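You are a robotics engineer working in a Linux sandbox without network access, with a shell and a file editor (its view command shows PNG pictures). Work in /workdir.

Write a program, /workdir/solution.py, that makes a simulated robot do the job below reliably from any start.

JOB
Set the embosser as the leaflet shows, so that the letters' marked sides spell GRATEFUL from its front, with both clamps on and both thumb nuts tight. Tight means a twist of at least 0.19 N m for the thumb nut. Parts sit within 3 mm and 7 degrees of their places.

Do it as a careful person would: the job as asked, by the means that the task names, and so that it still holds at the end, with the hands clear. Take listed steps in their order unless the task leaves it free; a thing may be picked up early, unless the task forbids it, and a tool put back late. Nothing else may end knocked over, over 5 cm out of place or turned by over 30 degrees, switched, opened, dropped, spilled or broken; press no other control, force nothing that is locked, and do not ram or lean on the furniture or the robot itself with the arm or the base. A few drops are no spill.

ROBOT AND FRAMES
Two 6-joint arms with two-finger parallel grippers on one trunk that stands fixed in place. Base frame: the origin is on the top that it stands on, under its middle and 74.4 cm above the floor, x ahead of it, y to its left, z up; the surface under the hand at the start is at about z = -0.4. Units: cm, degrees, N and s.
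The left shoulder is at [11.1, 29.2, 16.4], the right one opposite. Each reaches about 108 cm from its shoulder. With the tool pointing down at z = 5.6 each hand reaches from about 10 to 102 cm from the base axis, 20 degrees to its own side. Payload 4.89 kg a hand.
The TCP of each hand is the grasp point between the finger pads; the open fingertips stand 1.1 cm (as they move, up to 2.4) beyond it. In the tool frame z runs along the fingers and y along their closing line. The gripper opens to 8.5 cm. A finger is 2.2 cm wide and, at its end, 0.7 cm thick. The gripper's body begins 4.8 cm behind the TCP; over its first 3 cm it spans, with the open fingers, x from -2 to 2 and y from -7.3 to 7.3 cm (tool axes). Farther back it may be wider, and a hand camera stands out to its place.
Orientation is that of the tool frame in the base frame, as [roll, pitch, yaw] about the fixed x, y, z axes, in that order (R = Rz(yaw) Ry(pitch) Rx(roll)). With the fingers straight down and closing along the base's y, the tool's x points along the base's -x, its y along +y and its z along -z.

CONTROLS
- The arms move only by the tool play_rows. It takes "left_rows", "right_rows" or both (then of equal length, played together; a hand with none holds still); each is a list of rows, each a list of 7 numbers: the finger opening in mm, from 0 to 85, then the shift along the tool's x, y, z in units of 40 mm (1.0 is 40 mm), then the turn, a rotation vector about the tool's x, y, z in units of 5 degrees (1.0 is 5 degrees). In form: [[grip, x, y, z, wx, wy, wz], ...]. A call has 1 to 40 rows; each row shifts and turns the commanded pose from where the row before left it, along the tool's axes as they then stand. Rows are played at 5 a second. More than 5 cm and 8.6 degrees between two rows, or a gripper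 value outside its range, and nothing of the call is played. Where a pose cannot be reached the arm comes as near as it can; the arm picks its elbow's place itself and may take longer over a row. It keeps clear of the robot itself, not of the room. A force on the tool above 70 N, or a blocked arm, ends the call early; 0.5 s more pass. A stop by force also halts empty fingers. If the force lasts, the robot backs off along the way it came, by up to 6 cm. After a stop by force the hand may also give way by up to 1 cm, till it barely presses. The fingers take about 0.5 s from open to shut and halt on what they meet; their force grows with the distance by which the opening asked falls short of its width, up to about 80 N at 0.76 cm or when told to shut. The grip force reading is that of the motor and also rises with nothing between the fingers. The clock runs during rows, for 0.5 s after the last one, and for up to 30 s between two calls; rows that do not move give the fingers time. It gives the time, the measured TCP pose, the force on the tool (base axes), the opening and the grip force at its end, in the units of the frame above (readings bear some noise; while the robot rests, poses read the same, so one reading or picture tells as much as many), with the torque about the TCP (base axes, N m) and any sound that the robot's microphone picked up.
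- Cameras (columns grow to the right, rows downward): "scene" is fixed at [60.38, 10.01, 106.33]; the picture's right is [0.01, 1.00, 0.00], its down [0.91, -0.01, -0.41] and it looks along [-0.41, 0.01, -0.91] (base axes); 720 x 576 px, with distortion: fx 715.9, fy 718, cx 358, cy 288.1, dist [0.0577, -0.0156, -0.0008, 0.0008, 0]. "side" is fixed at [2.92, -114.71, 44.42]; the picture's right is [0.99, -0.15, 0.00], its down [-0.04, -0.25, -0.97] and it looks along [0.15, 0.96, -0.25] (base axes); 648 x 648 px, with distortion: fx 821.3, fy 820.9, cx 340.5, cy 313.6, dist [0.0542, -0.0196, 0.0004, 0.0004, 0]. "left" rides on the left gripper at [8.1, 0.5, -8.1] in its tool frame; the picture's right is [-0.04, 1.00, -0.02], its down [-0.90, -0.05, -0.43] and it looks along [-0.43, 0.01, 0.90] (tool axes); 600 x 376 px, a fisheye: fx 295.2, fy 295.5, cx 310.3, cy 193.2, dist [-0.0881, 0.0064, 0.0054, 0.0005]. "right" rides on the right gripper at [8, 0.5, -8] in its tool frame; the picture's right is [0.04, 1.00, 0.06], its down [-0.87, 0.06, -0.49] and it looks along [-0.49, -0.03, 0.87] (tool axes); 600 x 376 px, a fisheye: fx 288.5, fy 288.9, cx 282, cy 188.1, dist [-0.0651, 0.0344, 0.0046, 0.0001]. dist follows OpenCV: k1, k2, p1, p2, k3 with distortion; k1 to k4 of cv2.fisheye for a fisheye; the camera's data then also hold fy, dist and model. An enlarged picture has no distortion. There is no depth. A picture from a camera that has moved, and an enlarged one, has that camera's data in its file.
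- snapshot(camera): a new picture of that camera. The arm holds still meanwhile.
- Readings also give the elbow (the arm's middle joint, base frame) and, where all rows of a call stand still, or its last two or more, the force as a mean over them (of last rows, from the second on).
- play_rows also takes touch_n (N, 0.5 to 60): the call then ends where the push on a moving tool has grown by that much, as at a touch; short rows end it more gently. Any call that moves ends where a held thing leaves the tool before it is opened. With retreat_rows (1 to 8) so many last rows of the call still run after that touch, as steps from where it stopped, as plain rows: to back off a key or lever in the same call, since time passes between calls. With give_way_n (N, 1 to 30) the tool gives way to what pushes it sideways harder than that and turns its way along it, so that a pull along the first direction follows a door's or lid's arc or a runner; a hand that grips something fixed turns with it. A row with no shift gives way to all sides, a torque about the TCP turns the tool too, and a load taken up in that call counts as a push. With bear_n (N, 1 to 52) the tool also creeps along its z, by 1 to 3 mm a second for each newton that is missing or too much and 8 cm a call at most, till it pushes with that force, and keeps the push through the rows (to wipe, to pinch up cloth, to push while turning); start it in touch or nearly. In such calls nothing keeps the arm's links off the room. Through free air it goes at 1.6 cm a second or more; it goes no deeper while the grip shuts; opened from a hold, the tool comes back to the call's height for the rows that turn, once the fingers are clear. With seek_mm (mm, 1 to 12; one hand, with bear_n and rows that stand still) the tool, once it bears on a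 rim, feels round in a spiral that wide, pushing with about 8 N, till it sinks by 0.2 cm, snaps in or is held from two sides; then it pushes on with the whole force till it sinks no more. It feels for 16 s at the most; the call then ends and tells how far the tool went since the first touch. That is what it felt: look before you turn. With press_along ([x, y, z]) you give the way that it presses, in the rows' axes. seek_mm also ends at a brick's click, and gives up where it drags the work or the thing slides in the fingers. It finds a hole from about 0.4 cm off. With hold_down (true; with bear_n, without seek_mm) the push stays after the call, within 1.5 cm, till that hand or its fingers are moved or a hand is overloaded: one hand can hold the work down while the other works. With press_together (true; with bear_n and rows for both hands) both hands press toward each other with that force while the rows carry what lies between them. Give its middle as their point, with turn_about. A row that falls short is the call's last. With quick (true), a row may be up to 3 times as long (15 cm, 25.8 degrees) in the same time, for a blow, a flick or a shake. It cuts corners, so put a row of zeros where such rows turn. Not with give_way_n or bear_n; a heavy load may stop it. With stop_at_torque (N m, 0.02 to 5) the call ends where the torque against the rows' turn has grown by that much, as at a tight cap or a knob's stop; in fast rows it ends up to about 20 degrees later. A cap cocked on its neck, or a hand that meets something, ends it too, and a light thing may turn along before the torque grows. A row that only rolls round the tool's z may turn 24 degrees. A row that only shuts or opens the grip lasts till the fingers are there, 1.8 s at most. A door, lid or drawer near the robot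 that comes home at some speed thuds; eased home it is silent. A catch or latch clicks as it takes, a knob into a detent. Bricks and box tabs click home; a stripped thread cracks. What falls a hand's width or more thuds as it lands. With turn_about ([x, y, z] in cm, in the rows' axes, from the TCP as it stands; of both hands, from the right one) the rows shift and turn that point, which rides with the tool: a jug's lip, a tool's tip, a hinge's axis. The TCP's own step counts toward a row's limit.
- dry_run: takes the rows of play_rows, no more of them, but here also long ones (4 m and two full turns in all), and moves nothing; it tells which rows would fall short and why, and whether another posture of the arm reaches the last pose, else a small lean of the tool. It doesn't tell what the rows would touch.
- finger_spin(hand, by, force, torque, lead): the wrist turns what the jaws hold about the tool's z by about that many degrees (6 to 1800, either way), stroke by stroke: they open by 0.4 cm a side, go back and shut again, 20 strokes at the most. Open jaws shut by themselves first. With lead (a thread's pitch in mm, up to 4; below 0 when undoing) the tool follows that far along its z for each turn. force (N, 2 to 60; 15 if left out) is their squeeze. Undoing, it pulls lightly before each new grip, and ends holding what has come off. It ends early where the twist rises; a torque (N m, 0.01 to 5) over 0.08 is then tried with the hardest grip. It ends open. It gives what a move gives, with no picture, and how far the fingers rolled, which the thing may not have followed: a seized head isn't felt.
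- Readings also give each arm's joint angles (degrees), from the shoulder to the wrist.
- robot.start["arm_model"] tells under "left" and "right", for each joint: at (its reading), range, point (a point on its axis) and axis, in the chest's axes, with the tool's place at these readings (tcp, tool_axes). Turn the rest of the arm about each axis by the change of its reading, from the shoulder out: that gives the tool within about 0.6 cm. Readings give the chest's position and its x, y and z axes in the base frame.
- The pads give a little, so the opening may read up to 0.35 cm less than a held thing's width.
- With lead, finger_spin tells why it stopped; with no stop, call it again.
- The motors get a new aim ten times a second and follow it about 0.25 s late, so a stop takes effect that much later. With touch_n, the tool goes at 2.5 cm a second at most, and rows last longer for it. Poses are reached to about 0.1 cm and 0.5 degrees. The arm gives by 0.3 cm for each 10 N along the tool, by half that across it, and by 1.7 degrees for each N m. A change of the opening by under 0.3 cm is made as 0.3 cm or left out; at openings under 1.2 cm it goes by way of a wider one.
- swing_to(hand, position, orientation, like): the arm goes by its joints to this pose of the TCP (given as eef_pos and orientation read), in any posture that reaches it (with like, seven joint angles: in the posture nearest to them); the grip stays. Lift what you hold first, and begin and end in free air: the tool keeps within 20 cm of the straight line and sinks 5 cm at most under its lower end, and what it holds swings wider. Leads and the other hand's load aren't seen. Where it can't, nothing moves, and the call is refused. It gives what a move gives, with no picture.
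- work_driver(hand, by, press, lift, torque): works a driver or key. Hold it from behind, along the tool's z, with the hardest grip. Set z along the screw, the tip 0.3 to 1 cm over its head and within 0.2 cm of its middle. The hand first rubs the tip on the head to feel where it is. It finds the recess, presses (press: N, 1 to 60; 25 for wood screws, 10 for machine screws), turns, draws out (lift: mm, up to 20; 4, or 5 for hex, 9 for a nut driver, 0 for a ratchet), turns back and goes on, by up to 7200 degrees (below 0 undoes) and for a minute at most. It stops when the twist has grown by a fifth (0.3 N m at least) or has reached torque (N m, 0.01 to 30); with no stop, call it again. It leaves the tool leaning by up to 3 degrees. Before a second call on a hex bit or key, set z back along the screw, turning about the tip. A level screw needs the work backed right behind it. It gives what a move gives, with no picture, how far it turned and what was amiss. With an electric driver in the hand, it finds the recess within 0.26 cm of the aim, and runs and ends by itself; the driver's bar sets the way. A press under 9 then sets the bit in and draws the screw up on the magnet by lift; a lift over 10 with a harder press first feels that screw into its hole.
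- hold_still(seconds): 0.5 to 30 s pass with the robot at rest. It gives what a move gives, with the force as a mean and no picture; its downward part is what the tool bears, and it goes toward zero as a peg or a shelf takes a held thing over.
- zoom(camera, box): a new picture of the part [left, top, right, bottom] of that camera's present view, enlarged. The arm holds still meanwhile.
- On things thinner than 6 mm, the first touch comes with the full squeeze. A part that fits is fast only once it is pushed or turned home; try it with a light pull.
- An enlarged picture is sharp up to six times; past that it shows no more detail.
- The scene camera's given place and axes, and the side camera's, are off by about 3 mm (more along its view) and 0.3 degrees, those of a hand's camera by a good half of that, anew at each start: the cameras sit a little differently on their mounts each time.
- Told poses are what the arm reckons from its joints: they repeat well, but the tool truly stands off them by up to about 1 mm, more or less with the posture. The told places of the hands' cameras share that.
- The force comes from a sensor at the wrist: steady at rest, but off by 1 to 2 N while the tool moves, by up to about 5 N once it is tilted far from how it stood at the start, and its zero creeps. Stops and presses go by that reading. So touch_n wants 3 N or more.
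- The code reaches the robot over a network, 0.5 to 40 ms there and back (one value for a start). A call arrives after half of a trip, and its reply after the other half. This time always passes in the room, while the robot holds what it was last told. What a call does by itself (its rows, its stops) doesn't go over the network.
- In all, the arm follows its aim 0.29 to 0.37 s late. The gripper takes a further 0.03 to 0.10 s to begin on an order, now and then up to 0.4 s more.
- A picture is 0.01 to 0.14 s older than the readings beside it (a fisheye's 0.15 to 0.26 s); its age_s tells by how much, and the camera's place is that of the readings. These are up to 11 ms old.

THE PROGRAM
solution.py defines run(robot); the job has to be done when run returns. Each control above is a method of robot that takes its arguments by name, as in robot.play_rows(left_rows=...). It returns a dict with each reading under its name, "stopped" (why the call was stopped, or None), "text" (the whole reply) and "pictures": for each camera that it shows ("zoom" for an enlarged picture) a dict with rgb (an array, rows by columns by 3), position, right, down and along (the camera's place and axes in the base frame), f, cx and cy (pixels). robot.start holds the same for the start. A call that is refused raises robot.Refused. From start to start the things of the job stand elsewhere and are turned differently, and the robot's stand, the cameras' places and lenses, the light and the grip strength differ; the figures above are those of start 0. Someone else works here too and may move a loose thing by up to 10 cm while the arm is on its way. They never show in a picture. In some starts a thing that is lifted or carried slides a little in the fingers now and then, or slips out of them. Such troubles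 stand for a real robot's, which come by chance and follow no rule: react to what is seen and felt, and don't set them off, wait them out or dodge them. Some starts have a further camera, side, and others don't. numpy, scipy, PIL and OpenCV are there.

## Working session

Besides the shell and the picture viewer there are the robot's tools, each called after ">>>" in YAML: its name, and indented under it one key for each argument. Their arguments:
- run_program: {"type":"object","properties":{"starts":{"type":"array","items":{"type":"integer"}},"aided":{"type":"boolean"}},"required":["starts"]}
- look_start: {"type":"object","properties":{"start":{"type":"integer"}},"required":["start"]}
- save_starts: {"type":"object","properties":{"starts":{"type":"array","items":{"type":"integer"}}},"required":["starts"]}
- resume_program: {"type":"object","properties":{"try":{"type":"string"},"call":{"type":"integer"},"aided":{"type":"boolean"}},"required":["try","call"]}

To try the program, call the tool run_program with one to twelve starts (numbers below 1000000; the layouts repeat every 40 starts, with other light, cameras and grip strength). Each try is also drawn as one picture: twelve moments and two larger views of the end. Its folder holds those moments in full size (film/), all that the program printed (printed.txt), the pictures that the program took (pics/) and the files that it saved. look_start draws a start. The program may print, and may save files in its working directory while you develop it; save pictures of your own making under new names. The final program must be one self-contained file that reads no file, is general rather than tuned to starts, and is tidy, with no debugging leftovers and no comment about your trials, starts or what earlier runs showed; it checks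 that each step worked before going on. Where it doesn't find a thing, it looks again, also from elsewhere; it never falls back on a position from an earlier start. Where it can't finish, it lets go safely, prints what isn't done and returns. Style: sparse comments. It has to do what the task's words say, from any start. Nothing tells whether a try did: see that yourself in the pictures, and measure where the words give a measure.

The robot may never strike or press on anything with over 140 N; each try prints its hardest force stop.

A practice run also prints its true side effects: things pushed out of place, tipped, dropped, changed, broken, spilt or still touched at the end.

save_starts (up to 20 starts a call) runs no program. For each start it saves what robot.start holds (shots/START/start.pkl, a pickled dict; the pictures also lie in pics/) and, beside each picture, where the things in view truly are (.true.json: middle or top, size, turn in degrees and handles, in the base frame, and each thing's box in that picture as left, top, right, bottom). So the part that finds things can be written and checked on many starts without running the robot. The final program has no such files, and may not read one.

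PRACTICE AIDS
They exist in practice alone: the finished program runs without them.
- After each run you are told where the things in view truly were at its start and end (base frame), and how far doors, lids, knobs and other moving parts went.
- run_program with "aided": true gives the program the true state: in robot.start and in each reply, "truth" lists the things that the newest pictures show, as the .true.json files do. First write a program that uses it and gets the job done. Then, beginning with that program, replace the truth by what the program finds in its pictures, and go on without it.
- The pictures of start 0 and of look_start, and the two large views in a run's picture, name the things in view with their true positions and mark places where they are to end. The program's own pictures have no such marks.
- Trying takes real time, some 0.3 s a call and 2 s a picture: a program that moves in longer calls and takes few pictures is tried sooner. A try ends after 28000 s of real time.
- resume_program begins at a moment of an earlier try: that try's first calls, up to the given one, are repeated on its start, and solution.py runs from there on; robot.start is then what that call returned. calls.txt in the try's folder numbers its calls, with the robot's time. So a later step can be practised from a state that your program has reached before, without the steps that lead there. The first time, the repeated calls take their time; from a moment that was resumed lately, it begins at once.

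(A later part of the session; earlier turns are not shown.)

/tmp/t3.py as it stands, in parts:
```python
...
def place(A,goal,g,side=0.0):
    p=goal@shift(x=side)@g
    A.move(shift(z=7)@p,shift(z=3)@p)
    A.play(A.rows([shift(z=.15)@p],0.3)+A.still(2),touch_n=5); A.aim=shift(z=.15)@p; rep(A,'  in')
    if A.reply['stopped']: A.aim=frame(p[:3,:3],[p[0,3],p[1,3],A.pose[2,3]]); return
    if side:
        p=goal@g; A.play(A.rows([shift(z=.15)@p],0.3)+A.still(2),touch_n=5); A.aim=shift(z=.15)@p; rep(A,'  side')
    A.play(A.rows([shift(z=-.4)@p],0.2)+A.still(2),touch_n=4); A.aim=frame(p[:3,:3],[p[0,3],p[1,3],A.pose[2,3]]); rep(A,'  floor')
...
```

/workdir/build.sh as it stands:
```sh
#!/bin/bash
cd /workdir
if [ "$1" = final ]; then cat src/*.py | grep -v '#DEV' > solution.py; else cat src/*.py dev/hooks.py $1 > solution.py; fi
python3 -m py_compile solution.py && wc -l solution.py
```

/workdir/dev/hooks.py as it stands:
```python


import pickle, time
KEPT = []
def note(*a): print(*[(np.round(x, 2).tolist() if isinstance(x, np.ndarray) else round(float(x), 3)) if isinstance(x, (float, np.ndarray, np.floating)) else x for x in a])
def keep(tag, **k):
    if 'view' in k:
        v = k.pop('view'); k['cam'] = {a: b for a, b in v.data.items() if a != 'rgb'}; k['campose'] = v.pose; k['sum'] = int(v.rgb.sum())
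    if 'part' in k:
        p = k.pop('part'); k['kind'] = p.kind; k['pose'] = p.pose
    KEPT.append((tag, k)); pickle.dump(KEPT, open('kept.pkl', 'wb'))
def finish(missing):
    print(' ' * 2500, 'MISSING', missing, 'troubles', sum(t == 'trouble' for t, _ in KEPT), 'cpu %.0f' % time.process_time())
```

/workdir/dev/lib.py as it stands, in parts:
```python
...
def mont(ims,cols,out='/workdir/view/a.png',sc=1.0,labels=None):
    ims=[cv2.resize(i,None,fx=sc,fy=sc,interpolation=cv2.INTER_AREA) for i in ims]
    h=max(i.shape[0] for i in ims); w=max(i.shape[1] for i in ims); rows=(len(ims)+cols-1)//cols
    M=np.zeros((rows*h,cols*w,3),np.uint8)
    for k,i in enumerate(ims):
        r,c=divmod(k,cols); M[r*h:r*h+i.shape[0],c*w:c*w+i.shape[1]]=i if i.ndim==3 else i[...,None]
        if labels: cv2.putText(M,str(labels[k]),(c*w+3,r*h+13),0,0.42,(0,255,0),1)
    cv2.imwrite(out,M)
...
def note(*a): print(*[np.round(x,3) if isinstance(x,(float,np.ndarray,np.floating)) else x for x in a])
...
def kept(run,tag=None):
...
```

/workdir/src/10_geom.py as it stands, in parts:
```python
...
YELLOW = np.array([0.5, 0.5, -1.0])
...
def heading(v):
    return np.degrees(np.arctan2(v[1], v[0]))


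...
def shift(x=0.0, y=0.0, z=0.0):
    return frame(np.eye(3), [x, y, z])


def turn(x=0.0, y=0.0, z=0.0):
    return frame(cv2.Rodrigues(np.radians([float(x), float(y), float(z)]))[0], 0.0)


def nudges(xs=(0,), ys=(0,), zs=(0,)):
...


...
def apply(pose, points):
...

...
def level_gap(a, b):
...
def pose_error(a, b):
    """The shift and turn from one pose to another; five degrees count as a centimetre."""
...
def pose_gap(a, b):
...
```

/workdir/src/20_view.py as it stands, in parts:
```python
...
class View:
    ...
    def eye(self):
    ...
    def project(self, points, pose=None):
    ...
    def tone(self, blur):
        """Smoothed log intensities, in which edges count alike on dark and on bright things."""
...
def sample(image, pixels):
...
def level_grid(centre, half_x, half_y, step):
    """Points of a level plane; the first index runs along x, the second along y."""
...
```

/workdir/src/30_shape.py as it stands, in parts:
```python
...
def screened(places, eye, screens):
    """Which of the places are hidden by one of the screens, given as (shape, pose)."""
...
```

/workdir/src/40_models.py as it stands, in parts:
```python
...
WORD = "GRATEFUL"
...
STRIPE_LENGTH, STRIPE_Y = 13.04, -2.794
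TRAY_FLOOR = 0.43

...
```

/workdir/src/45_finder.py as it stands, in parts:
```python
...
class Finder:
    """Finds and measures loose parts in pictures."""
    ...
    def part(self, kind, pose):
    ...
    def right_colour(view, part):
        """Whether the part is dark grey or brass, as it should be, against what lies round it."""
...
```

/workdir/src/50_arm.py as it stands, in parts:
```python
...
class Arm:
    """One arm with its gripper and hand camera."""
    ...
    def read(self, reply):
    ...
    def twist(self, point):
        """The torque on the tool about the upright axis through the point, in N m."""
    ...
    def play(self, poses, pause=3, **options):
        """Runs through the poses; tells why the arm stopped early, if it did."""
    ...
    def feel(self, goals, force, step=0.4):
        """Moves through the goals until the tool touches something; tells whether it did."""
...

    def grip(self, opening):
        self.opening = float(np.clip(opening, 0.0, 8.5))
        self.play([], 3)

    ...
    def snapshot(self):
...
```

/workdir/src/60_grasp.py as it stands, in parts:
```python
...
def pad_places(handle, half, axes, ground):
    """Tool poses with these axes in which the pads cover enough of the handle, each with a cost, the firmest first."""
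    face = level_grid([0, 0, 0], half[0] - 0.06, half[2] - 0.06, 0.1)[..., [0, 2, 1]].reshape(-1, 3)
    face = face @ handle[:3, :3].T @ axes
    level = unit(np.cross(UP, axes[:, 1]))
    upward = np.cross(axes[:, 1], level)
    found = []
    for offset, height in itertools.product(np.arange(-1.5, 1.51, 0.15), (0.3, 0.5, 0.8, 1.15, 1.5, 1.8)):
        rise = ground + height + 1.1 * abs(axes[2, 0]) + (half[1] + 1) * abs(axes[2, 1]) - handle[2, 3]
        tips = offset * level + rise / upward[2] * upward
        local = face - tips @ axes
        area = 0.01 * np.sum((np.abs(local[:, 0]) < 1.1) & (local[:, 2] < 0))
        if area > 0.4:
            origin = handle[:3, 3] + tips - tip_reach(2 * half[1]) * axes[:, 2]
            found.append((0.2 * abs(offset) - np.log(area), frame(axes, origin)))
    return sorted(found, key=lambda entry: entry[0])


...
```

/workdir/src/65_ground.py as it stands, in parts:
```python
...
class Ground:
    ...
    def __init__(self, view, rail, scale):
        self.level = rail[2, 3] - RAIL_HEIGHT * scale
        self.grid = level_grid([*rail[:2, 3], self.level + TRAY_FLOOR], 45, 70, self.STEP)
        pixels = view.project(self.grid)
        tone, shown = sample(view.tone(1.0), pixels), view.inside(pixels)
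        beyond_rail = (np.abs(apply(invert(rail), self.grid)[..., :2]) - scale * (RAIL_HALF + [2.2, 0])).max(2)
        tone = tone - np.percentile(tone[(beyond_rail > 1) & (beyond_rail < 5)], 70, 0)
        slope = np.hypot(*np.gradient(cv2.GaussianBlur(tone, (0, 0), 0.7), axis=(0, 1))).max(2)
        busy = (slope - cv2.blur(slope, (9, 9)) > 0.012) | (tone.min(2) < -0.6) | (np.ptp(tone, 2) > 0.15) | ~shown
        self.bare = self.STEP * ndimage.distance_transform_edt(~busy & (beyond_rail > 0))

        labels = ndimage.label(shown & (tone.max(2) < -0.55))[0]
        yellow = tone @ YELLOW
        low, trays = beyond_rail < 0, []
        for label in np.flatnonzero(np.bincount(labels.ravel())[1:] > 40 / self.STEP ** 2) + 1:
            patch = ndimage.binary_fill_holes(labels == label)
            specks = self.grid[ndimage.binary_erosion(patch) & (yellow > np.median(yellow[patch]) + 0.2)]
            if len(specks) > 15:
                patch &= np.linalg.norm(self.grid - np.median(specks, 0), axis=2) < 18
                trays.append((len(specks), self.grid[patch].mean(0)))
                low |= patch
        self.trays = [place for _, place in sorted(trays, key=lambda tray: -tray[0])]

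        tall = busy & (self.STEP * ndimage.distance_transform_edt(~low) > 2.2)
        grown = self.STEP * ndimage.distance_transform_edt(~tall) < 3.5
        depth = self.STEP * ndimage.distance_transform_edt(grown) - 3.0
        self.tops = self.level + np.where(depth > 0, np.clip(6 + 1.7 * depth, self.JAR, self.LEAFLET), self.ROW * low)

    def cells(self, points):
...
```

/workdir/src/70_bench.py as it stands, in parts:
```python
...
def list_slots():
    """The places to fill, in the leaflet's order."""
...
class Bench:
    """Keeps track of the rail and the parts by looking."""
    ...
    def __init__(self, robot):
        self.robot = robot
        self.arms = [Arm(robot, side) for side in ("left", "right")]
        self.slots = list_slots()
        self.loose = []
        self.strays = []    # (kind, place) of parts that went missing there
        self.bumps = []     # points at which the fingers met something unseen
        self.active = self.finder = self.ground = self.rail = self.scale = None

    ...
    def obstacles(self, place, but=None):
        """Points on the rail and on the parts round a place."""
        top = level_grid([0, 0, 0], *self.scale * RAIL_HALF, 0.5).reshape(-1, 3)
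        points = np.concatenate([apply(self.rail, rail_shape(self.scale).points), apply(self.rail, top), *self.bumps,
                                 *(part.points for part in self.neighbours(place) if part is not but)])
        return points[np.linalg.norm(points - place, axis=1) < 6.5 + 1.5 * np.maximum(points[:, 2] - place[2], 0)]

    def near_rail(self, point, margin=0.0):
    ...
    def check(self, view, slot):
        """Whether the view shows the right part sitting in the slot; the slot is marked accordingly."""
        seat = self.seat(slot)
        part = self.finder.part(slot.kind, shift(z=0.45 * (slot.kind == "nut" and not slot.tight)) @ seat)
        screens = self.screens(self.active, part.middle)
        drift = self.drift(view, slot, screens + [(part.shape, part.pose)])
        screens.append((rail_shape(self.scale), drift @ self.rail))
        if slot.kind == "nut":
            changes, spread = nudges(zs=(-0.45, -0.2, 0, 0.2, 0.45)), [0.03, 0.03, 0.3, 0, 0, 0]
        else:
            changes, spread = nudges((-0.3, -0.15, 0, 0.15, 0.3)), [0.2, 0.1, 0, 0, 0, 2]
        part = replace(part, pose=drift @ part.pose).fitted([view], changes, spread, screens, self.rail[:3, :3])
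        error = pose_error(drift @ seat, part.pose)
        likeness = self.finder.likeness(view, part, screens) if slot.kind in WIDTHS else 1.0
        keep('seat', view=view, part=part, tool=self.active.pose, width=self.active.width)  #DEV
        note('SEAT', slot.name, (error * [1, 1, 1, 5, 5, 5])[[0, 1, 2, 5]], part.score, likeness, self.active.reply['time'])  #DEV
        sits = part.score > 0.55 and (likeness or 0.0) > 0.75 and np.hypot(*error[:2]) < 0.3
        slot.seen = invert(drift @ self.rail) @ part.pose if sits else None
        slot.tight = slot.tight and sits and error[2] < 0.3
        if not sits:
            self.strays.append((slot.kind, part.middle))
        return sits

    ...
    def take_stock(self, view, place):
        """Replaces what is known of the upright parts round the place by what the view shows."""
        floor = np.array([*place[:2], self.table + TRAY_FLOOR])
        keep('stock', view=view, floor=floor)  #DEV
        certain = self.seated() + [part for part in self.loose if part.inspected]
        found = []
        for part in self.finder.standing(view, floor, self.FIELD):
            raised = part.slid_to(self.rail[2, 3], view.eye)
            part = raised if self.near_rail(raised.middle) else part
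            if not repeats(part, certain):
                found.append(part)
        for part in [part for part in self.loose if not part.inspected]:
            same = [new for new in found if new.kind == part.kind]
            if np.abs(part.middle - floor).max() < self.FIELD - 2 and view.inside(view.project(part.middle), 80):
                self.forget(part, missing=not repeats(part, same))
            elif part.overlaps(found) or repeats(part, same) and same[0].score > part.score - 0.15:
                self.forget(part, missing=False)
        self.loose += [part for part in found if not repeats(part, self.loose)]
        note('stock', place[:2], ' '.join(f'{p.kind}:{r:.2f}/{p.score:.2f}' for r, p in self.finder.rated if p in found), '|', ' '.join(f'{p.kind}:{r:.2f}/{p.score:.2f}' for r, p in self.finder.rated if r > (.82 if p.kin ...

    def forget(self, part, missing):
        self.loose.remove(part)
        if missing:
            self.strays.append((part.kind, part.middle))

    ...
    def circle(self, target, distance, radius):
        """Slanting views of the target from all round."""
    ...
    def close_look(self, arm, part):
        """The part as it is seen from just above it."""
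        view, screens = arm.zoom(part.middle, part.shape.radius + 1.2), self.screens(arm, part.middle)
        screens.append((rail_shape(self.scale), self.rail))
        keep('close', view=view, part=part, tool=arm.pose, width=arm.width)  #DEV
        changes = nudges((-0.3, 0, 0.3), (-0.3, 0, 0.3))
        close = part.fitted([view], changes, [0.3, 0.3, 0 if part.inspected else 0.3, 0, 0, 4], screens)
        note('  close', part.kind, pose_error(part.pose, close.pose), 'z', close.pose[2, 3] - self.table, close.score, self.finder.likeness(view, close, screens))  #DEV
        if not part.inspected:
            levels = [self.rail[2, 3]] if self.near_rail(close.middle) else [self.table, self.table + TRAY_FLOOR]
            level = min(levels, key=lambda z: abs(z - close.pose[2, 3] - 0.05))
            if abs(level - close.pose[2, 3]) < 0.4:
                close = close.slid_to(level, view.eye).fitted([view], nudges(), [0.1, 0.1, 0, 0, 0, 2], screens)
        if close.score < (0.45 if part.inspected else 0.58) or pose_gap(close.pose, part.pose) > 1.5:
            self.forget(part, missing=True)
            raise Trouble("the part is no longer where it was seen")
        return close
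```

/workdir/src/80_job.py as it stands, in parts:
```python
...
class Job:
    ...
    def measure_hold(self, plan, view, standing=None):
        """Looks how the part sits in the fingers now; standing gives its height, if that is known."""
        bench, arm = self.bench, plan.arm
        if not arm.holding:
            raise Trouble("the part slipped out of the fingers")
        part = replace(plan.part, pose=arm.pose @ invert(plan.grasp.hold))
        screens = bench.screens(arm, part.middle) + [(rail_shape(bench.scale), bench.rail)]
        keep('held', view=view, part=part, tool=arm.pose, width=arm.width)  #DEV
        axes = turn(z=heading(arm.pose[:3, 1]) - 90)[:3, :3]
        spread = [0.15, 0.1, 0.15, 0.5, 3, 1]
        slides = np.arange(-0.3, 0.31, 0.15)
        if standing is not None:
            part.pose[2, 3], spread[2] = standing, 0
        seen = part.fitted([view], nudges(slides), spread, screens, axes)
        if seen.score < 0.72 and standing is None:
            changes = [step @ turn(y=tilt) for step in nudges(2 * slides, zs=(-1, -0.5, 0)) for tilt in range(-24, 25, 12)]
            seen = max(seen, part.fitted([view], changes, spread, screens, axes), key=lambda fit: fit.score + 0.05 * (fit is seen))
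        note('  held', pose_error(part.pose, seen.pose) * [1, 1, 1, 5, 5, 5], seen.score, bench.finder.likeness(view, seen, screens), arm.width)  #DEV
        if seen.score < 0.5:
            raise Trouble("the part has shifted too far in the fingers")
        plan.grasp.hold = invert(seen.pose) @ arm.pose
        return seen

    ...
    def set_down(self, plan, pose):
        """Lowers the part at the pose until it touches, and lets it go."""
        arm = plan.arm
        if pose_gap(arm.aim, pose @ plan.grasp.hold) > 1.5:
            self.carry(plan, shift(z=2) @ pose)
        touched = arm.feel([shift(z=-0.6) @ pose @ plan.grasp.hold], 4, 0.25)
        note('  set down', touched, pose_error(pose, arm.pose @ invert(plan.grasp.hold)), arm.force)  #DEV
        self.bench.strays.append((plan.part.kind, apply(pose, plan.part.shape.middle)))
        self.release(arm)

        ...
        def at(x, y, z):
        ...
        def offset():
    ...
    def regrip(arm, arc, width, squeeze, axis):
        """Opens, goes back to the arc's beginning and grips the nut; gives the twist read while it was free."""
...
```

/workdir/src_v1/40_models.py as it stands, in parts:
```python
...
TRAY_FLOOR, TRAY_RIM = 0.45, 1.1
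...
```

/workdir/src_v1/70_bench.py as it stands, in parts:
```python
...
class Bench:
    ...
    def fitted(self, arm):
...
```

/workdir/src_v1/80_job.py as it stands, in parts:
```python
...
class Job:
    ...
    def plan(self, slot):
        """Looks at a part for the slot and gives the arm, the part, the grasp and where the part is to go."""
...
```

>>> resume_program:
  try: "017_start7"
  call: 397

```text
start 7: the program ran to its end; ended at 787 s after 109 calls; force stops 0; side effects: the hand isn't clear of type nut0; picture: runs/019_start7/film.png
truly, at the start (base frame, cm): letter g stamp middle [24.5, 29.9, 1.4], turned -84.0 degrees; letter r stamp middle [27.2, 33.2, 1.4], turned 38.0 degrees; letter a stamp middle [20.1, 33.4, 1.4], turned 157.0 degrees; letter t stamp middle [23.7, -27.4, 1.3], turned -53.0 degrees; letter e stamp middle [36.1, 34.7, 1.4], turned 41.0 degrees; letter f stamp middle [27.6, 27.6, 1.4], turned -89.0 degrees; letter u stamp middle [31.9, 36.3, 1.4], turned 17.0 degrees; letter l stamp middle [27.7, 41.2, 1.4], turned -3.0 degrees; end clamp middle [28.4, -24.9, 1.1], turned 103.0 degrees; end clamp middle [33.3, -24.9, 1.1], turned 104.0 degrees; thumb nut middle [23.1, -19.2, 0.6], turned 142.0 degrees; thumb nut middle [22.8, -32.1, 0.6], turned -165.0 degrees; leaflet middle [58.1, -3.5, 12.6], turned -86.0 degrees; bead jar middle [64.0, -37.2, 4.6], turned 150.0 degrees; letter p stamp middle [31.8, 30.5, 1.3], turned -135.0 degrees; clamp tray middle [28.5, -25.8, 0.0], turned -88.0 degrees
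truly, at the end (base frame, cm): letter g stamp middle [34.2, 9.3, 2.6], turned -89.0 degrees; letter r stamp middle [34.2, 7.4, 2.6], turned -89.0 degrees; letter a stamp middle [34.2, 5.5, 2.6], turned -89.0 degrees; letter t stamp middle [34.3, 3.6, 2.6], turned -89.0 degrees; letter e stamp middle [34.3, 2.0, 2.6], turned -89.0 degrees; letter f stamp middle [34.3, 0.4, 2.6], turned -89.0 degrees; letter u stamp middle [34.3, -1.3, 2.6], turned -89.0 degrees; letter l stamp middle [34.4, -3.0, 2.6], turned -89.0 degrees; end clamp middle [34.0, 13.1, 2.4], turned -89.0 degrees; end clamp middle [34.4, -6.5, 2.4], turned 91.0 degrees; thumb nut middle [34.0, 14.5, 2.9], turned 91.0 degrees; thumb nut middle [22.8, -32.0, 0.6], turned -165.0 degrees; letter p stamp middle [31.8, 30.5, 1.3], turned -135.0 degrees; type tray middle [28.4, 34.0, 0.1], turned -135.0 degrees; letter k stamp middle [24.9, 37.4, 1.2], turned -135.0 degrees; leaflet middle [58.1, -3.5, 12.6], turned -86.0 degrees
 0.0, 0.0], [0.0, 1.0, 0.0], [0.0, 0.0, 1.0]]
grip [-0.03, 0.19, 0.01, -0.06, -0.01] [0.2, -1.0, 0.2] -99.2 -99.2 2.77
step 0 [-0.13, -0.01, 0.24, -0.03] [-0.4, -2.3, 0.8] -100.6 -100.7 2.77
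step 1 [-0.01, -0.19, 0.31, 0.15] [0.0, -1.3, 0.1] -101.9 -102.2 2.77
step 2 [0.2, -0.1, 0.38, -0.04] [-0.5, -0.1, 0.3] -103.4 -103.7 2.77
step 3 [0.46, 0.32, 0.49, 0.45] [-1.0, -0.1, 0.0] -104.9 -105.2 2.77
step 4 [0.57, 0.3, -0.07, -0.1] [0.3, -0.3, 0.5] -106.2 -106.7 2.77
step 5 [0.45, 0.37, -0.07, 0.57] [-1.4, 0.6, 0.3] -107.9 -108.2 2.77
step 6 [0.54, 0.07, 0.6, -0.05] [-0.2, -1.1, 0.0] -109.3 -109.7 2.77
step 7 [0.56, 0.11, 0.6, -0.07] [-0.9, -0.8, 0.0] -110.7 -111.2 2.77
step 8 [0.48, 0.57, 0.22, -0.15] [0.5, -2.1, 0.5] -112.3 -112.7 2.77
step 9 [0.3, 0.45, 0.62, 0.55] [-1.2, 0.1, 0.3] -113.7 -114.2 2.77
step 10 [0.69, 0.36, 0.59, 0.45] [-1.7, -0.2, 0.3] -115.5 -115.7 2.81
step 11 [0.58, 0.76, 0.18, 0.34] [-1.9, -0.4, 0.2] -116.7 -117.2 2.81
step 12 [0.61, 0.34, 0.05, 0.41] [-1.1, -0.2, 0.5] -118.6 -118.7 2.81
step 13 [0.46, 0.27, 0.45, 0.39] [-1.3, -0.7, 0.2] -120.0 -120.2 2.81
step 14 [0.66, 0.13, -0.14, -0.19] [0.1, -1.5, 0.5] -121.5 -121.7 2.81
step 15 [0.04, -0.16, -0.09, -0.25] [0.1, -4.4, 0.2] -123.3 -123.2 2.77
step 16 [0.45, 0.13, 0.25, -0.33] [-0.3, -0.9, 0.1] -125.0 -124.7 2.77
step 17 [-0.01, 0.24, -0.4, -0.25] [0.1, -1.1, 0.0] -126.2 -126.2 2.77
step 18 [0.32, 0.08, -0.01, -0.41] [0.1, -1.5, 0.1] -128.1 -127.7 2.77
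step 19 [0.06, -0.04, 0.04, -0.53] [-0.7, -0.2, 0.2] -129.6 -129.2 2.77
step 20 [-0.02, -0.45, -0.49, -0.56] [0.5, -1.4, 0.8] -131.0 -130.7 2.71
step 21 [0.34, 0.05, 0.06, 0.32] [-0.7, -0.6, 0.7] -132.3 -132.2 2.71
time: 781.5
left_eef_pos: [-21.56, 81.28, 38.12]
left_orientation: [-179.9, 0.3, -38.7]
left_ft_force: [0.5, 0.6, -0.3]
left_mean force: [0.6, 0.8, -0.13]
left_ft_torque: [-0.05, 0.07, 0.01]
left_gripper_width: 2.51
left_finger_force: 0.1
left_joint angles: [-141.3, -4.2, 0.0, 89.1, 85.2, 89.9, 0.0]
left_elbow: [8.9, 40.6, 58.79]
right_eef_pos: [34.03, 14.45, 4.87]
right_orientation: [179.7, -0.5, -132.3]
right_ft_force: [-0.7, -0.6, 0.7]
right_mean force: [-0.35, -0.61, 0.71]
right_ft_torque: [0.24, -0.04, 0.32]
right_gripper_width: 2.71
right_finger_force: 74.9
right_joint angles: [51.2, 29.5, 0.0, 98.6, 127.6, 89.7, 3.5]
right_elbow: [18.61, -25.18, 53.41]
chest position: [-0.0, -0.0, 16.4]
chest axes: [[1.0, 0.0, 0.0], [0.0, 1.0, 0.0], [0.0, 0.0, 1.0]]
open [0.02, 0.02, 0.02, 0.02, 0.02] [-0.2, -0.5, 0.8] -132.3 -132.2 3.4
```

```bash
cd /workdir && cat > /tmp/x1.py <<'E'

def run(robot):
    Arm.calibrate = lambda self, view: None
    robot.start['pictures'].update(robot.snapshot(camera='right')['pictures'])
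    arm = Arm(robot, 'right')
    width = 2.765
    def nut():
        r = robot.snapshot(camera='right')
        return [(t['yaw'], t['centre']) for t in r['truth'] if t['name'] == 'thumb nut' and t['centre'][1] > 0]
    def rest(tag, n=10, look=True):
        out = []
        for _ in range(n):
            arm.read(robot.hold_still(seconds=0.5)); out.append(arm.torque[2])
        note(tag, 'mean', np.mean(out), 'sd', np.std(out), arm.force, heading(arm.pose[:3, 0]), arm.width, arm.reply['right_finger_force'], nut() if look else '')
    arm.grip(width + .6); rest('open', 2)
    arm.play([arm.aim @ turn(z=-30)], 0); rest('back', 2, False)
    for sq in (.15, .45, .75):
        arm.grip(width - sq); rest('grip %.2f' % sq)
    arm.grip(width + .6); arm.grip(width - .5)
    for i in range(7):
        arm.play([arm.aim @ turn(z=3)], 2); rest('step %d' % i)
    arm.grip(width + .6); rest('open', 2)
    arm.play([arm.aim @ turn(z=-21)], 0); rest('back', 2, False)
    arm.grip(width - .5)
    for i in range(4):
        arm.play([arm.aim @ turn(z=1)], 2); rest('step %d' % i)
    arm.grip(width + .6); rest('open', 2)
    r = robot.finger_spin(hand='right', by=-25, force=50, lead=-1); arm.read(r); arm.aim = arm.pose
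    print([l for l in r['text'].split('\n') if not l.startswith(('left_', 'right_', 'chest'))], nut(), heading(arm.pose[:3, 0]))
    r = robot.finger_spin(hand='right', by=40, force=15, lead=1, torque=0.35); arm.read(r); arm.aim = arm.pose
    print([l for l in r['text'].split('\n') if not l.startswith(('left_', 'right_', 'chest'))], nut(), heading(arm.pose[:3, 0]))
    print(' ' * 2500)
E
./build.sh /tmp/x1.py
```

```text
1896 solution.py
```

>>> resume_program:
  try: "017_start7"
  call: 397
  aided: true

```text
start 7: the program ran to its end; ended at 876 s after 194 calls; force stops 0; side effects: the hand isn't clear of type nut0; picture: runs/020_start7/film.png
truly, at the start (base frame, cm): letter g stamp middle [24.5, 29.9, 1.4], turned -84.0 degrees; letter r stamp middle [27.2, 33.2, 1.4], turned 38.0 degrees; letter a stamp middle [20.1, 33.4, 1.4], turned 157.0 degrees; letter t stamp middle [23.7, -27.4, 1.3], turned -53.0 degrees; letter e stamp middle [36.1, 34.7, 1.4], turned 41.0 degrees; letter f stamp middle [27.6, 27.6, 1.4], turned -89.0 degrees; letter u stamp middle [31.9, 36.3, 1.4], turned 17.0 degrees; letter l stamp middle [27.7, 41.2, 1.4], turned -3.0 degrees; end clamp middle [28.4, -24.9, 1.1], turned 103.0 degrees; end clamp middle [33.3, -24.9, 1.1], turned 104.0 degrees; thumb nut middle [23.1, -19.2, 0.6], turned 142.0 degrees; thumb nut middle [22.8, -32.1, 0.6], turned -165.0 degrees; leaflet middle [58.1, -3.5, 12.6], turned -86.0 degrees; bead jar middle [64.0, -37.2, 4.6], turned 150.0 degrees; letter p stamp middle [31.8, 30.5, 1.3], turned -135.0 degrees; clamp tray middle [28.5, -25.8, 0.0], turned -88.0 degrees
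truly, at the end (base frame, cm): letter g stamp middle [34.2, 9.3, 2.6], turned -89.0 degrees; letter r stamp middle [34.2, 7.4, 2.6], turned -89.0 degrees; letter a stamp middle [34.2, 5.5, 2.6], turned -89.0 degrees; letter t stamp middle [34.3, 3.6, 2.6], turned -89.0 degrees; letter e stamp middle [34.3, 2.0, 2.6], turned -89.0 degrees; letter f stamp middle [34.3, 0.4, 2.6], turned -89.0 degrees; letter u stamp middle [34.3, -1.3, 2.6], turned -89.0 degrees; letter l stamp middle [34.4, -3.0, 2.6], turned -89.0 degrees; end clamp middle [34.0, 13.1, 2.4], turned -89.0 degrees; end clamp middle [34.4, -6.5, 2.4], turned 91.0 degrees; thumb nut middle [34.0, 14.5, 2.9], turned 96.0 degrees; thumb nut middle [22.8, -32.0, 0.6], turned -165.0 degrees; letter p stamp middle [31.8, 30.5, 1.3], turned -135.0 degrees; type tray middle [28.4, 34.0, 0.1], turned -135.0 degrees; letter k stamp middle [24.9, 37.4, 1.2], turned -135.0 degrees; leaflet middle [58.1, -3.5, 12.6], turned -86.0 degrees
```

```bash
cd /workdir && grep -v '^ *$' runs/020_start7/printed.txt | cut -c1-600
```

```text
open mean 0.03 sd 0.0 [-0.6, -0.5, 0.4] -129.2 3.4 0.0 [(106.0, [34.0, 14.5, 2.9])]
back mean 0.015 sd 0.005 [-0.3, -0.3, 0.4] -99.2 3.4 0.1 
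grip 0.15 mean 0.038 sd 0.041 [-0.8, -0.5, 0.3] -99.2 2.77 21.4 [(106.0, [34.0, 14.5, 2.9])]
grip 0.45 mean 0.027 sd 0.092 [0.5, -1.1, 0.4] -99.1 2.77 37.4 [(106.0, [34.0, 14.5, 2.9])]
grip 0.75 mean 0.034 sd 0.112 [-0.2, -1.0, 0.5] -98.9 2.77 61.8 [(104.0, [34.0, 14.5, 2.9])]
step 0 mean 0.143 sd 0.102 [-0.6, -0.7, 0.7] -101.8 2.77 38.8 [(101.0, [34.0, 14.5, 2.9])]
step 1 mean 0.162 sd 0.101 [-0.9, -1.1, 0.1] -104.7 2.77 39.5 [(99.0, [34.0, 14.5, 2.9])]
step 2 mean 0.064 sd 0.079 [0.0, -1.2, 0.1] -108.0 2.81 40.4 [(99.0, [34.0, 14.5, 2.9])]
step 3 mean 0.057 sd 0.097 [-0.8, -1.0, 0.3] -111.0 2.81 40.9 [(99.0, [34.0, 14.5, 2.9])]
step 4 mean -0.016 sd 0.101 [0.0, -0.9, -0.1] -114.1 2.81 40.5 [(99.0, [34.0, 14.5, 2.9])]
step 5 mean -0.026 sd 0.09 [-0.2, 0.6, 0.3] -117.3 2.77 39.8 [(99.0, [34.0, 14.5, 2.9])]
step 6 mean -0.124 sd 0.099 [-1.4, -0.5, 0.1] -120.5 2.77 37.8 [(99.0, [34.0, 14.5, 2.9])]
open mean 0.015 sd 0.005 [-1.0, -0.7, 0.0] -120.0 3.37 0.0 [(99.0, [34.0, 14.5, 2.9])]
back mean 0.025 sd 0.005 [-0.6, -0.9, -0.3] -99.1 3.37 0.0 
step 0 mean 0.218 sd 0.116 [-0.9, -0.7, -0.3] -99.8 2.71 38.4 [(98.0, [34.0, 14.5, 2.9])]
step 1 mean 0.226 sd 0.111 [-1.2, -0.8, -0.5] -100.7 2.71 39.3 [(98.0, [34.0, 14.5, 2.9])]
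step 2 mean 0.206 sd 0.12 [-0.9, -1.3, -0.4] -101.8 2.71 38.7 [(97.0, [34.0, 14.5, 2.9])]
step 3 mean 0.291 sd 0.126 [-0.1, -1.4, -0.5] -102.7 2.71 39.8 [(96.0, [34.0, 14.5, 2.9])]
open mean 0.02 sd 0.0 [-0.5, -0.7, -0.2] -103.2 3.37 0.1 [(96.0, [34.0, 14.5, 2.9])]
['time: 863.5', 'fingers rolled: -25.0', 'strokes: 2'] [(119.0, [34.0, 14.5, 2.9])] -77.4
['time: 875.9', 'fingers rolled: 18.0', 'strokes: 2', 'stopped: the twist at the wrist rose to the torque asked for'] [(96.0, [34.0, 14.5, 2.9])] -98.5
```

```bash
cd /workdir && cat > /tmp/ed.py <<'E'
def sub(f, a, b):
    f='/workdir/src/'+f; s=open(f).read(); assert s.count(a)==1, (f, s.count(a), a[:60]); open(f,'w').write(s.replace(a,b))
def between(f, a, b, new):
    f='/workdir/src/'+f; s=open(f).read(); assert s.count(a)==1,(f,s.count(a),a); i=s.index(a); j=s.index(b,i) if b else len(s); open(f,'w').write(s[:i]+new+s[j:])
E
cp /tmp/ed.py dev/ed.py; python3 - <<'E'
exec(open('/workdir/dev/ed.py').read())
sub('50_arm.py','''    def grip(self, opening):''','''    def ease_down(self, height, rest):
        """Steps down toward the height, yielding to sideways pushes, so that bevels lead what is held."""
        for _ in range(30):
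            push = self.force - rest
            if self.pose[2, 3] < height or push[2] > 8:
                break
            self.play([shift(*0.03 * np.clip(push[:2], -3, 3), -0.12) @ self.aim], 2)
            note('    ease', self.pose[2, 3] - height, self.force - rest)  #DEV

    def wait(self):
        self.read(self.robot.hold_still(seconds=0.5))

    def grip(self, opening):''')
sub('60_grasp.py','if area > 0.4:','if area > 0.3:')
sub('65_ground.py','''        low, trays = beyond_rail < 0, []''','''        self.in_tray, trays = np.zeros(shown.shape, bool), []''')
sub('65_ground.py','''                low |= patch''','''                self.in_tray |= patch''')
sub('65_ground.py','''        tall = busy &''','''        low = self.in_tray | (beyond_rail < 0)
        tall = busy &''')
sub('40_models.py','TRAY_FLOOR = 0.43','TRAY_FLOOR, TRAY_RIM = 0.43, 1.05')
sub('70_bench.py','''        self.active = self.finder''','''        self.rims = np.zeros((0, 3))
        self.active = self.finder''')
sub('70_bench.py','''apply(self.rail, top), *self.bumps,
                                 *(part''','''apply(self.rail, top), self.rims,
                                 *self.bumps, *(part''')
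sub('70_bench.py','''        note('stock', place''','''        self.rims = self.find_rims(view, floor)
        note('stock', place''')
sub('70_bench.py','''    def forget(self, part, missing):''','''    def find_rims(self, view, place):
        """Points on the trays' wooden rims."""
        grid = level_grid([*place[:2], self.table + TRAY_RIM], self.FIELD, self.FIELD, 0.25)
        yellow = sample(view.tone(2.0), view.project(grid)) @ YELLOW
        parts = screened(grid, view.eye, [(part.shape, part.pose) for part in self.loose])
        free = ~ndimage.binary_dilation(parts, iterations=3)
        plain = np.percentile(yellow[free & (np.linalg.norm(grid - place, axis=2) < 5)], 40)
        return grid[ndimage.binary_opening(free & (yellow > plain + 0.2), np.ones((2, 2)))]

    def forget(self, part, missing):''')
between('70_bench.py','''            levels = [self.rail[2, 3]] if''','''                close = close.slid_to''','''            in_tray = self.ground.in_tray[self.ground.cells(close.middle)] or close.pose[2, 3] > self.table + 0.2
            level = self.rail[2, 3] if self.near_rail(close.middle) else self.table + TRAY_FLOOR * in_tray
            if abs(level - close.pose[2, 3]) < 0.6:
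''')
sub('70_bench.py','(likeness or 0.0) > 0.75 and','(likeness or 0.0) > 0.65 and')
sub('70_bench.py','nudges((-0.3, -0.15, 0, 0.15, 0.3)), [0.2','nudges(np.arange(-0.3, 0.31, 0.1)), [0.2')
between('80_job.py','''        spread = [0.15, 0.1, 0.15, 0.5, 3, 1]''','''        note('  held\'''','''        slides = np.arange(-0.3, 0.31, 0.15)
        if standing is not None:
            part.pose[2, 3] = standing
        seen = part.fitted([view], nudges(slides), [0.15, 0.1, 0, 0.5, 3, 1], screens, axes)
        if standing is None and (seen.score < 0.72 or level_gap(seen.middle, part.middle) > 0.15):
            changes = [step @ turn(y=tilt) for step in nudges(2 * slides, zs=(-1, -0.5, 0)) for tilt in range(-24, 25, 12)]
            slid = part.fitted([view], changes, [0.15, 0.1, 0.15, 0.5, 3, 1], screens, axes)
            note('  held0', pose_error(part.pose, seen.pose) * [1, 1, 1, 5, 5, 5], seen.score, pose_error(part.pose, slid.pose) * [1, 1, 1, 5, 5, 5], slid.score)  #DEV
            seen = slid if slid.score > seen.score + 0.02 * pose_gap(slid.pose, seen.pose) else seen
''')
sub('80_job.py','''            touched = arm.feel([at(*step) @ grasp.hold for step in way], 6 if letter else 4, 0.25)
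            note('  down', touched, offset(), arm.force)  #DEV
''','''            rest = arm.force
            arm.feel([at(*step) @ grasp.hold for step in way], 6 if letter else 4, 0.25)
            note('  down', offset(), arm.force - rest)  #DEV
            if offset()[2] > thread + 0.3:
                arm.ease_down((at(0, 0, thread + 0.15) @ grasp.hold)[2, 3], rest)
                note('  eased', offset())  #DEV
''')
sub('80_job.py','''            touched = arm.feel([shift(*-(offset()[0] + 0.1) * axes[:, 0]) @ arm.aim], 8, 0.2)
            note('  side', touched, offset(), arm.force)  #DEV''','''            arm.feel([shift(*-(offset()[0] + 0.1) * axes[:, 0]) @ arm.aim], 8, 0.2)
            note('  side', offset(), arm.force - rest)  #DEV''')
sub('80_job.py','''        touched = arm.feel([shift(z=-0.6) @ pose @ plan.grasp.hold], 4, 0.25)
        note('  set down', touched, pose''','''        arm.feel([shift(z=-0.6) @ pose @ plan.grasp.hold], 4, 0.25)
        note('  set down', pose''')
sub('80_job.py','TWIST = 0.3 ','TWIST = 0.22')
between('80_job.py','''        zero = self.regrip(arm, arc, width, 0.85, axis)''','''    # the whole''','''        zero = self.regrip(arm, arc, width, 1.0, axis)
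        for angle in np.arange(1.5, min(8 * (len(arc) - 1), 50), 1.5):
            if arm.play([shift(*axis) @ turn(z=-angle) @ shift(*-axis) @ arc[0]], 1):
                break
            if self.holds_twist(arm, axis, zero):
                return True
        return False

    def holds_twist(self, arm, axis, zero):
        """Whether the twist is surely enough. A hard grip makes the reading flutter, so it is read many times."""
        twists = []
        for count in range(1, 41):
            arm.wait()
            twists.append(arm.twist(axis) - zero)
            mean, doubt = np.mean(twists), max(np.std(twists), 0.08) / np.sqrt(count)
            if count > 3 and mean + doubt < self.TWIST + 0.05 or count > 15 and mean - 3 * doubt > self.TWIST:
                break
        print(f'{mean:.2f}/{count}', end=' ' if mean - 3 * doubt <= self.TWIST else f" TWIST sd {np.std(twists):.2f} grip {arm.reply[arm.side + '_finger_force']}\\n")  #DEV
        return mean - 3 * doubt > self.TWIST

''')
E
cat > dev/show.sh <<'E'
#!/bin/bash
# brief log of runs
for d in "$@"; do echo "== $d"; grep -v '^ *$' /workdir/runs/$d/printed.txt | sed 's/^ \{50,\}//' | grep -v -E "${SKIP:-^(  drift|resync|  carry|view share|rail ends|  side|  grip|stock|  close|  held |  down|SEAT|PLAN|    ease)}" | cut -c1-${W:-220}; done
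E
chmod +x dev/show.sh; ./build.sh; cat > /tmp/a.py <<'E'
exec(open('/workdir/dev/lib.py').read())
ims=[]
for run in ['runs/017_start7','runs/016_start4','runs/016_start8','runs/016_start3']:
    K=kept('/workdir/'+run); c=[k for k in K if k['tag']=='cal'][-1]
    b=Bench.__new__(Bench); b.rail=c['rail']; b.scale=c['scale']; b.finder=Finder(b.scale); b.slots=list_slots(); b.strays=[]
    for k in [k for k in K if k['tag']=='stock' and k['view'].eye[2]<70][1:4:2]:
        b.loose=[]; b.take_stock(k['view'],k['floor']); im=k['view'].rgb[:,:,::-1].copy()
        for p in k['view'].project(b.rims): cv2.circle(im,(int(p[0]),int(p[1])),1,(0,0,255),-1)
        ims.append(im)
mont(ims,4,sc=.6)
E
python3 /tmp/a.py | cut -c1-200
```

```text
1903 solution.py
stock [ 28.741 -25.675] T:0.98/0.73 clamp:0.80/0.67 clamp:0.85/0.71 nut:0.95/0.58 nut:0.95/0.65 | 
stock [24.444 29.948] F:0.96/0.78 K:0.95/0.60 U:0.97/0.79 R:0.97/0.78 G:0.97/0.82 L:0.97/0.81 A:0.97/0.84 P:0.98/0.83 E:0.97/0.86 | L:0.94/0.39 L:0.91/0.36
stock [39.098 14.135] L:0.97/0.84 A:0.98/0.74 R:0.98/0.77 U:0.97/0.78 G:0.98/0.73 F:0.97/0.76 K:0.92/0.70 E:0.93/0.81 | P:0.95/0.50
stock [36.103 12.787] A:0.99/0.75 U:0.99/0.76 F:0.97/0.80 K:0.95/0.72 | P:0.86/0.49
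stock [33.078 21.688] G:0.98/0.77 F:0.98/0.69 A:0.98/0.87 R:0.97/0.84 K:0.93/0.74 | P:0.85/0.57
stock [29.472 22.454] A:0.98/0.86 F:0.96/0.77 K:0.93/0.70 | P:0.91/0.51 L:0.83/0.61
stock [ 24.187 -54.737]  | 
stock [ 24.515 -49.951]  | 
```

View /workdir/view/a.png

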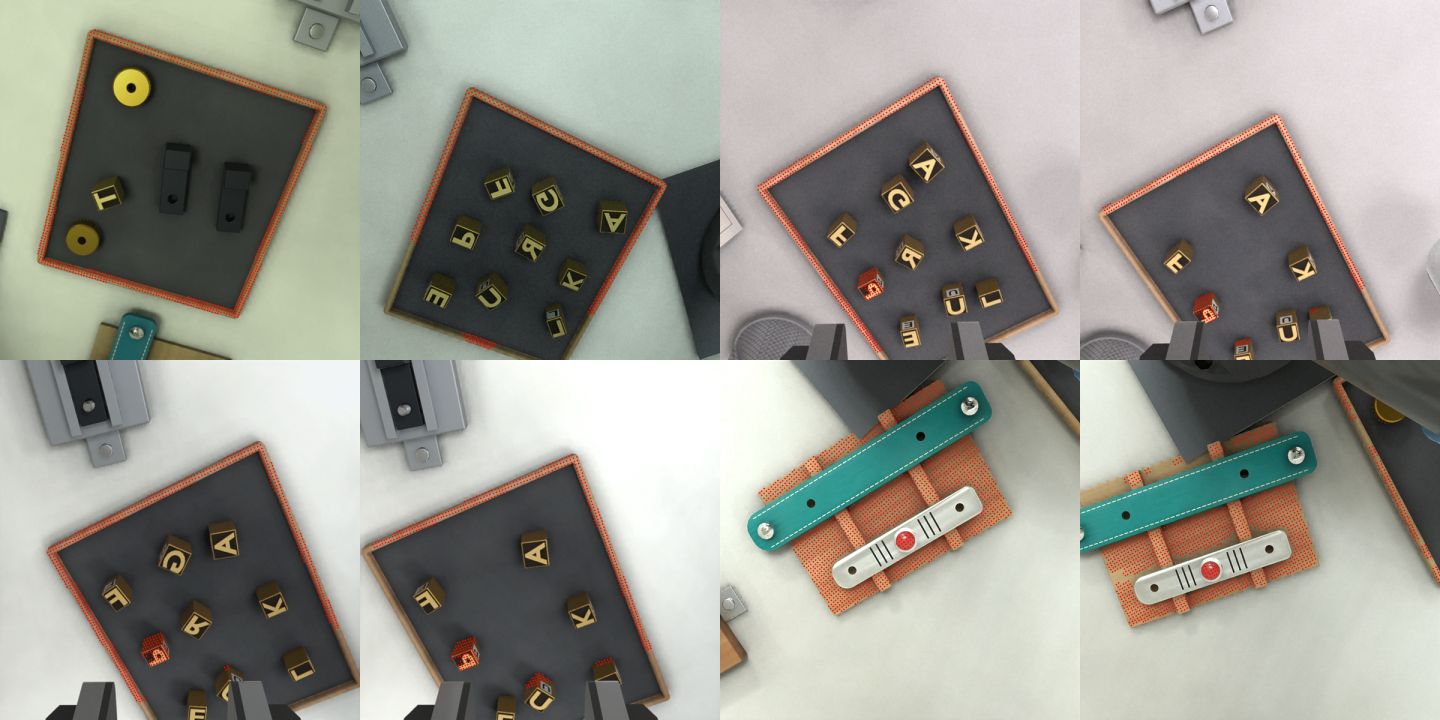

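```bash
cd /workdir && python3 - <<'E'
exec(open('/workdir/dev/ed.py').read())
between('45_finder.py','''            if letter and part.score > 0.55''','''                rated.append((likeness + 0.2''','''            needed = 0.82 if letter or not self.right_colour(view, part) else 0.7
            if likeness > needed and part.score > (0.55 if part.kind in WORD else 0.4):
''')
E
./build.sh
```

```text
1903 solution.py
```

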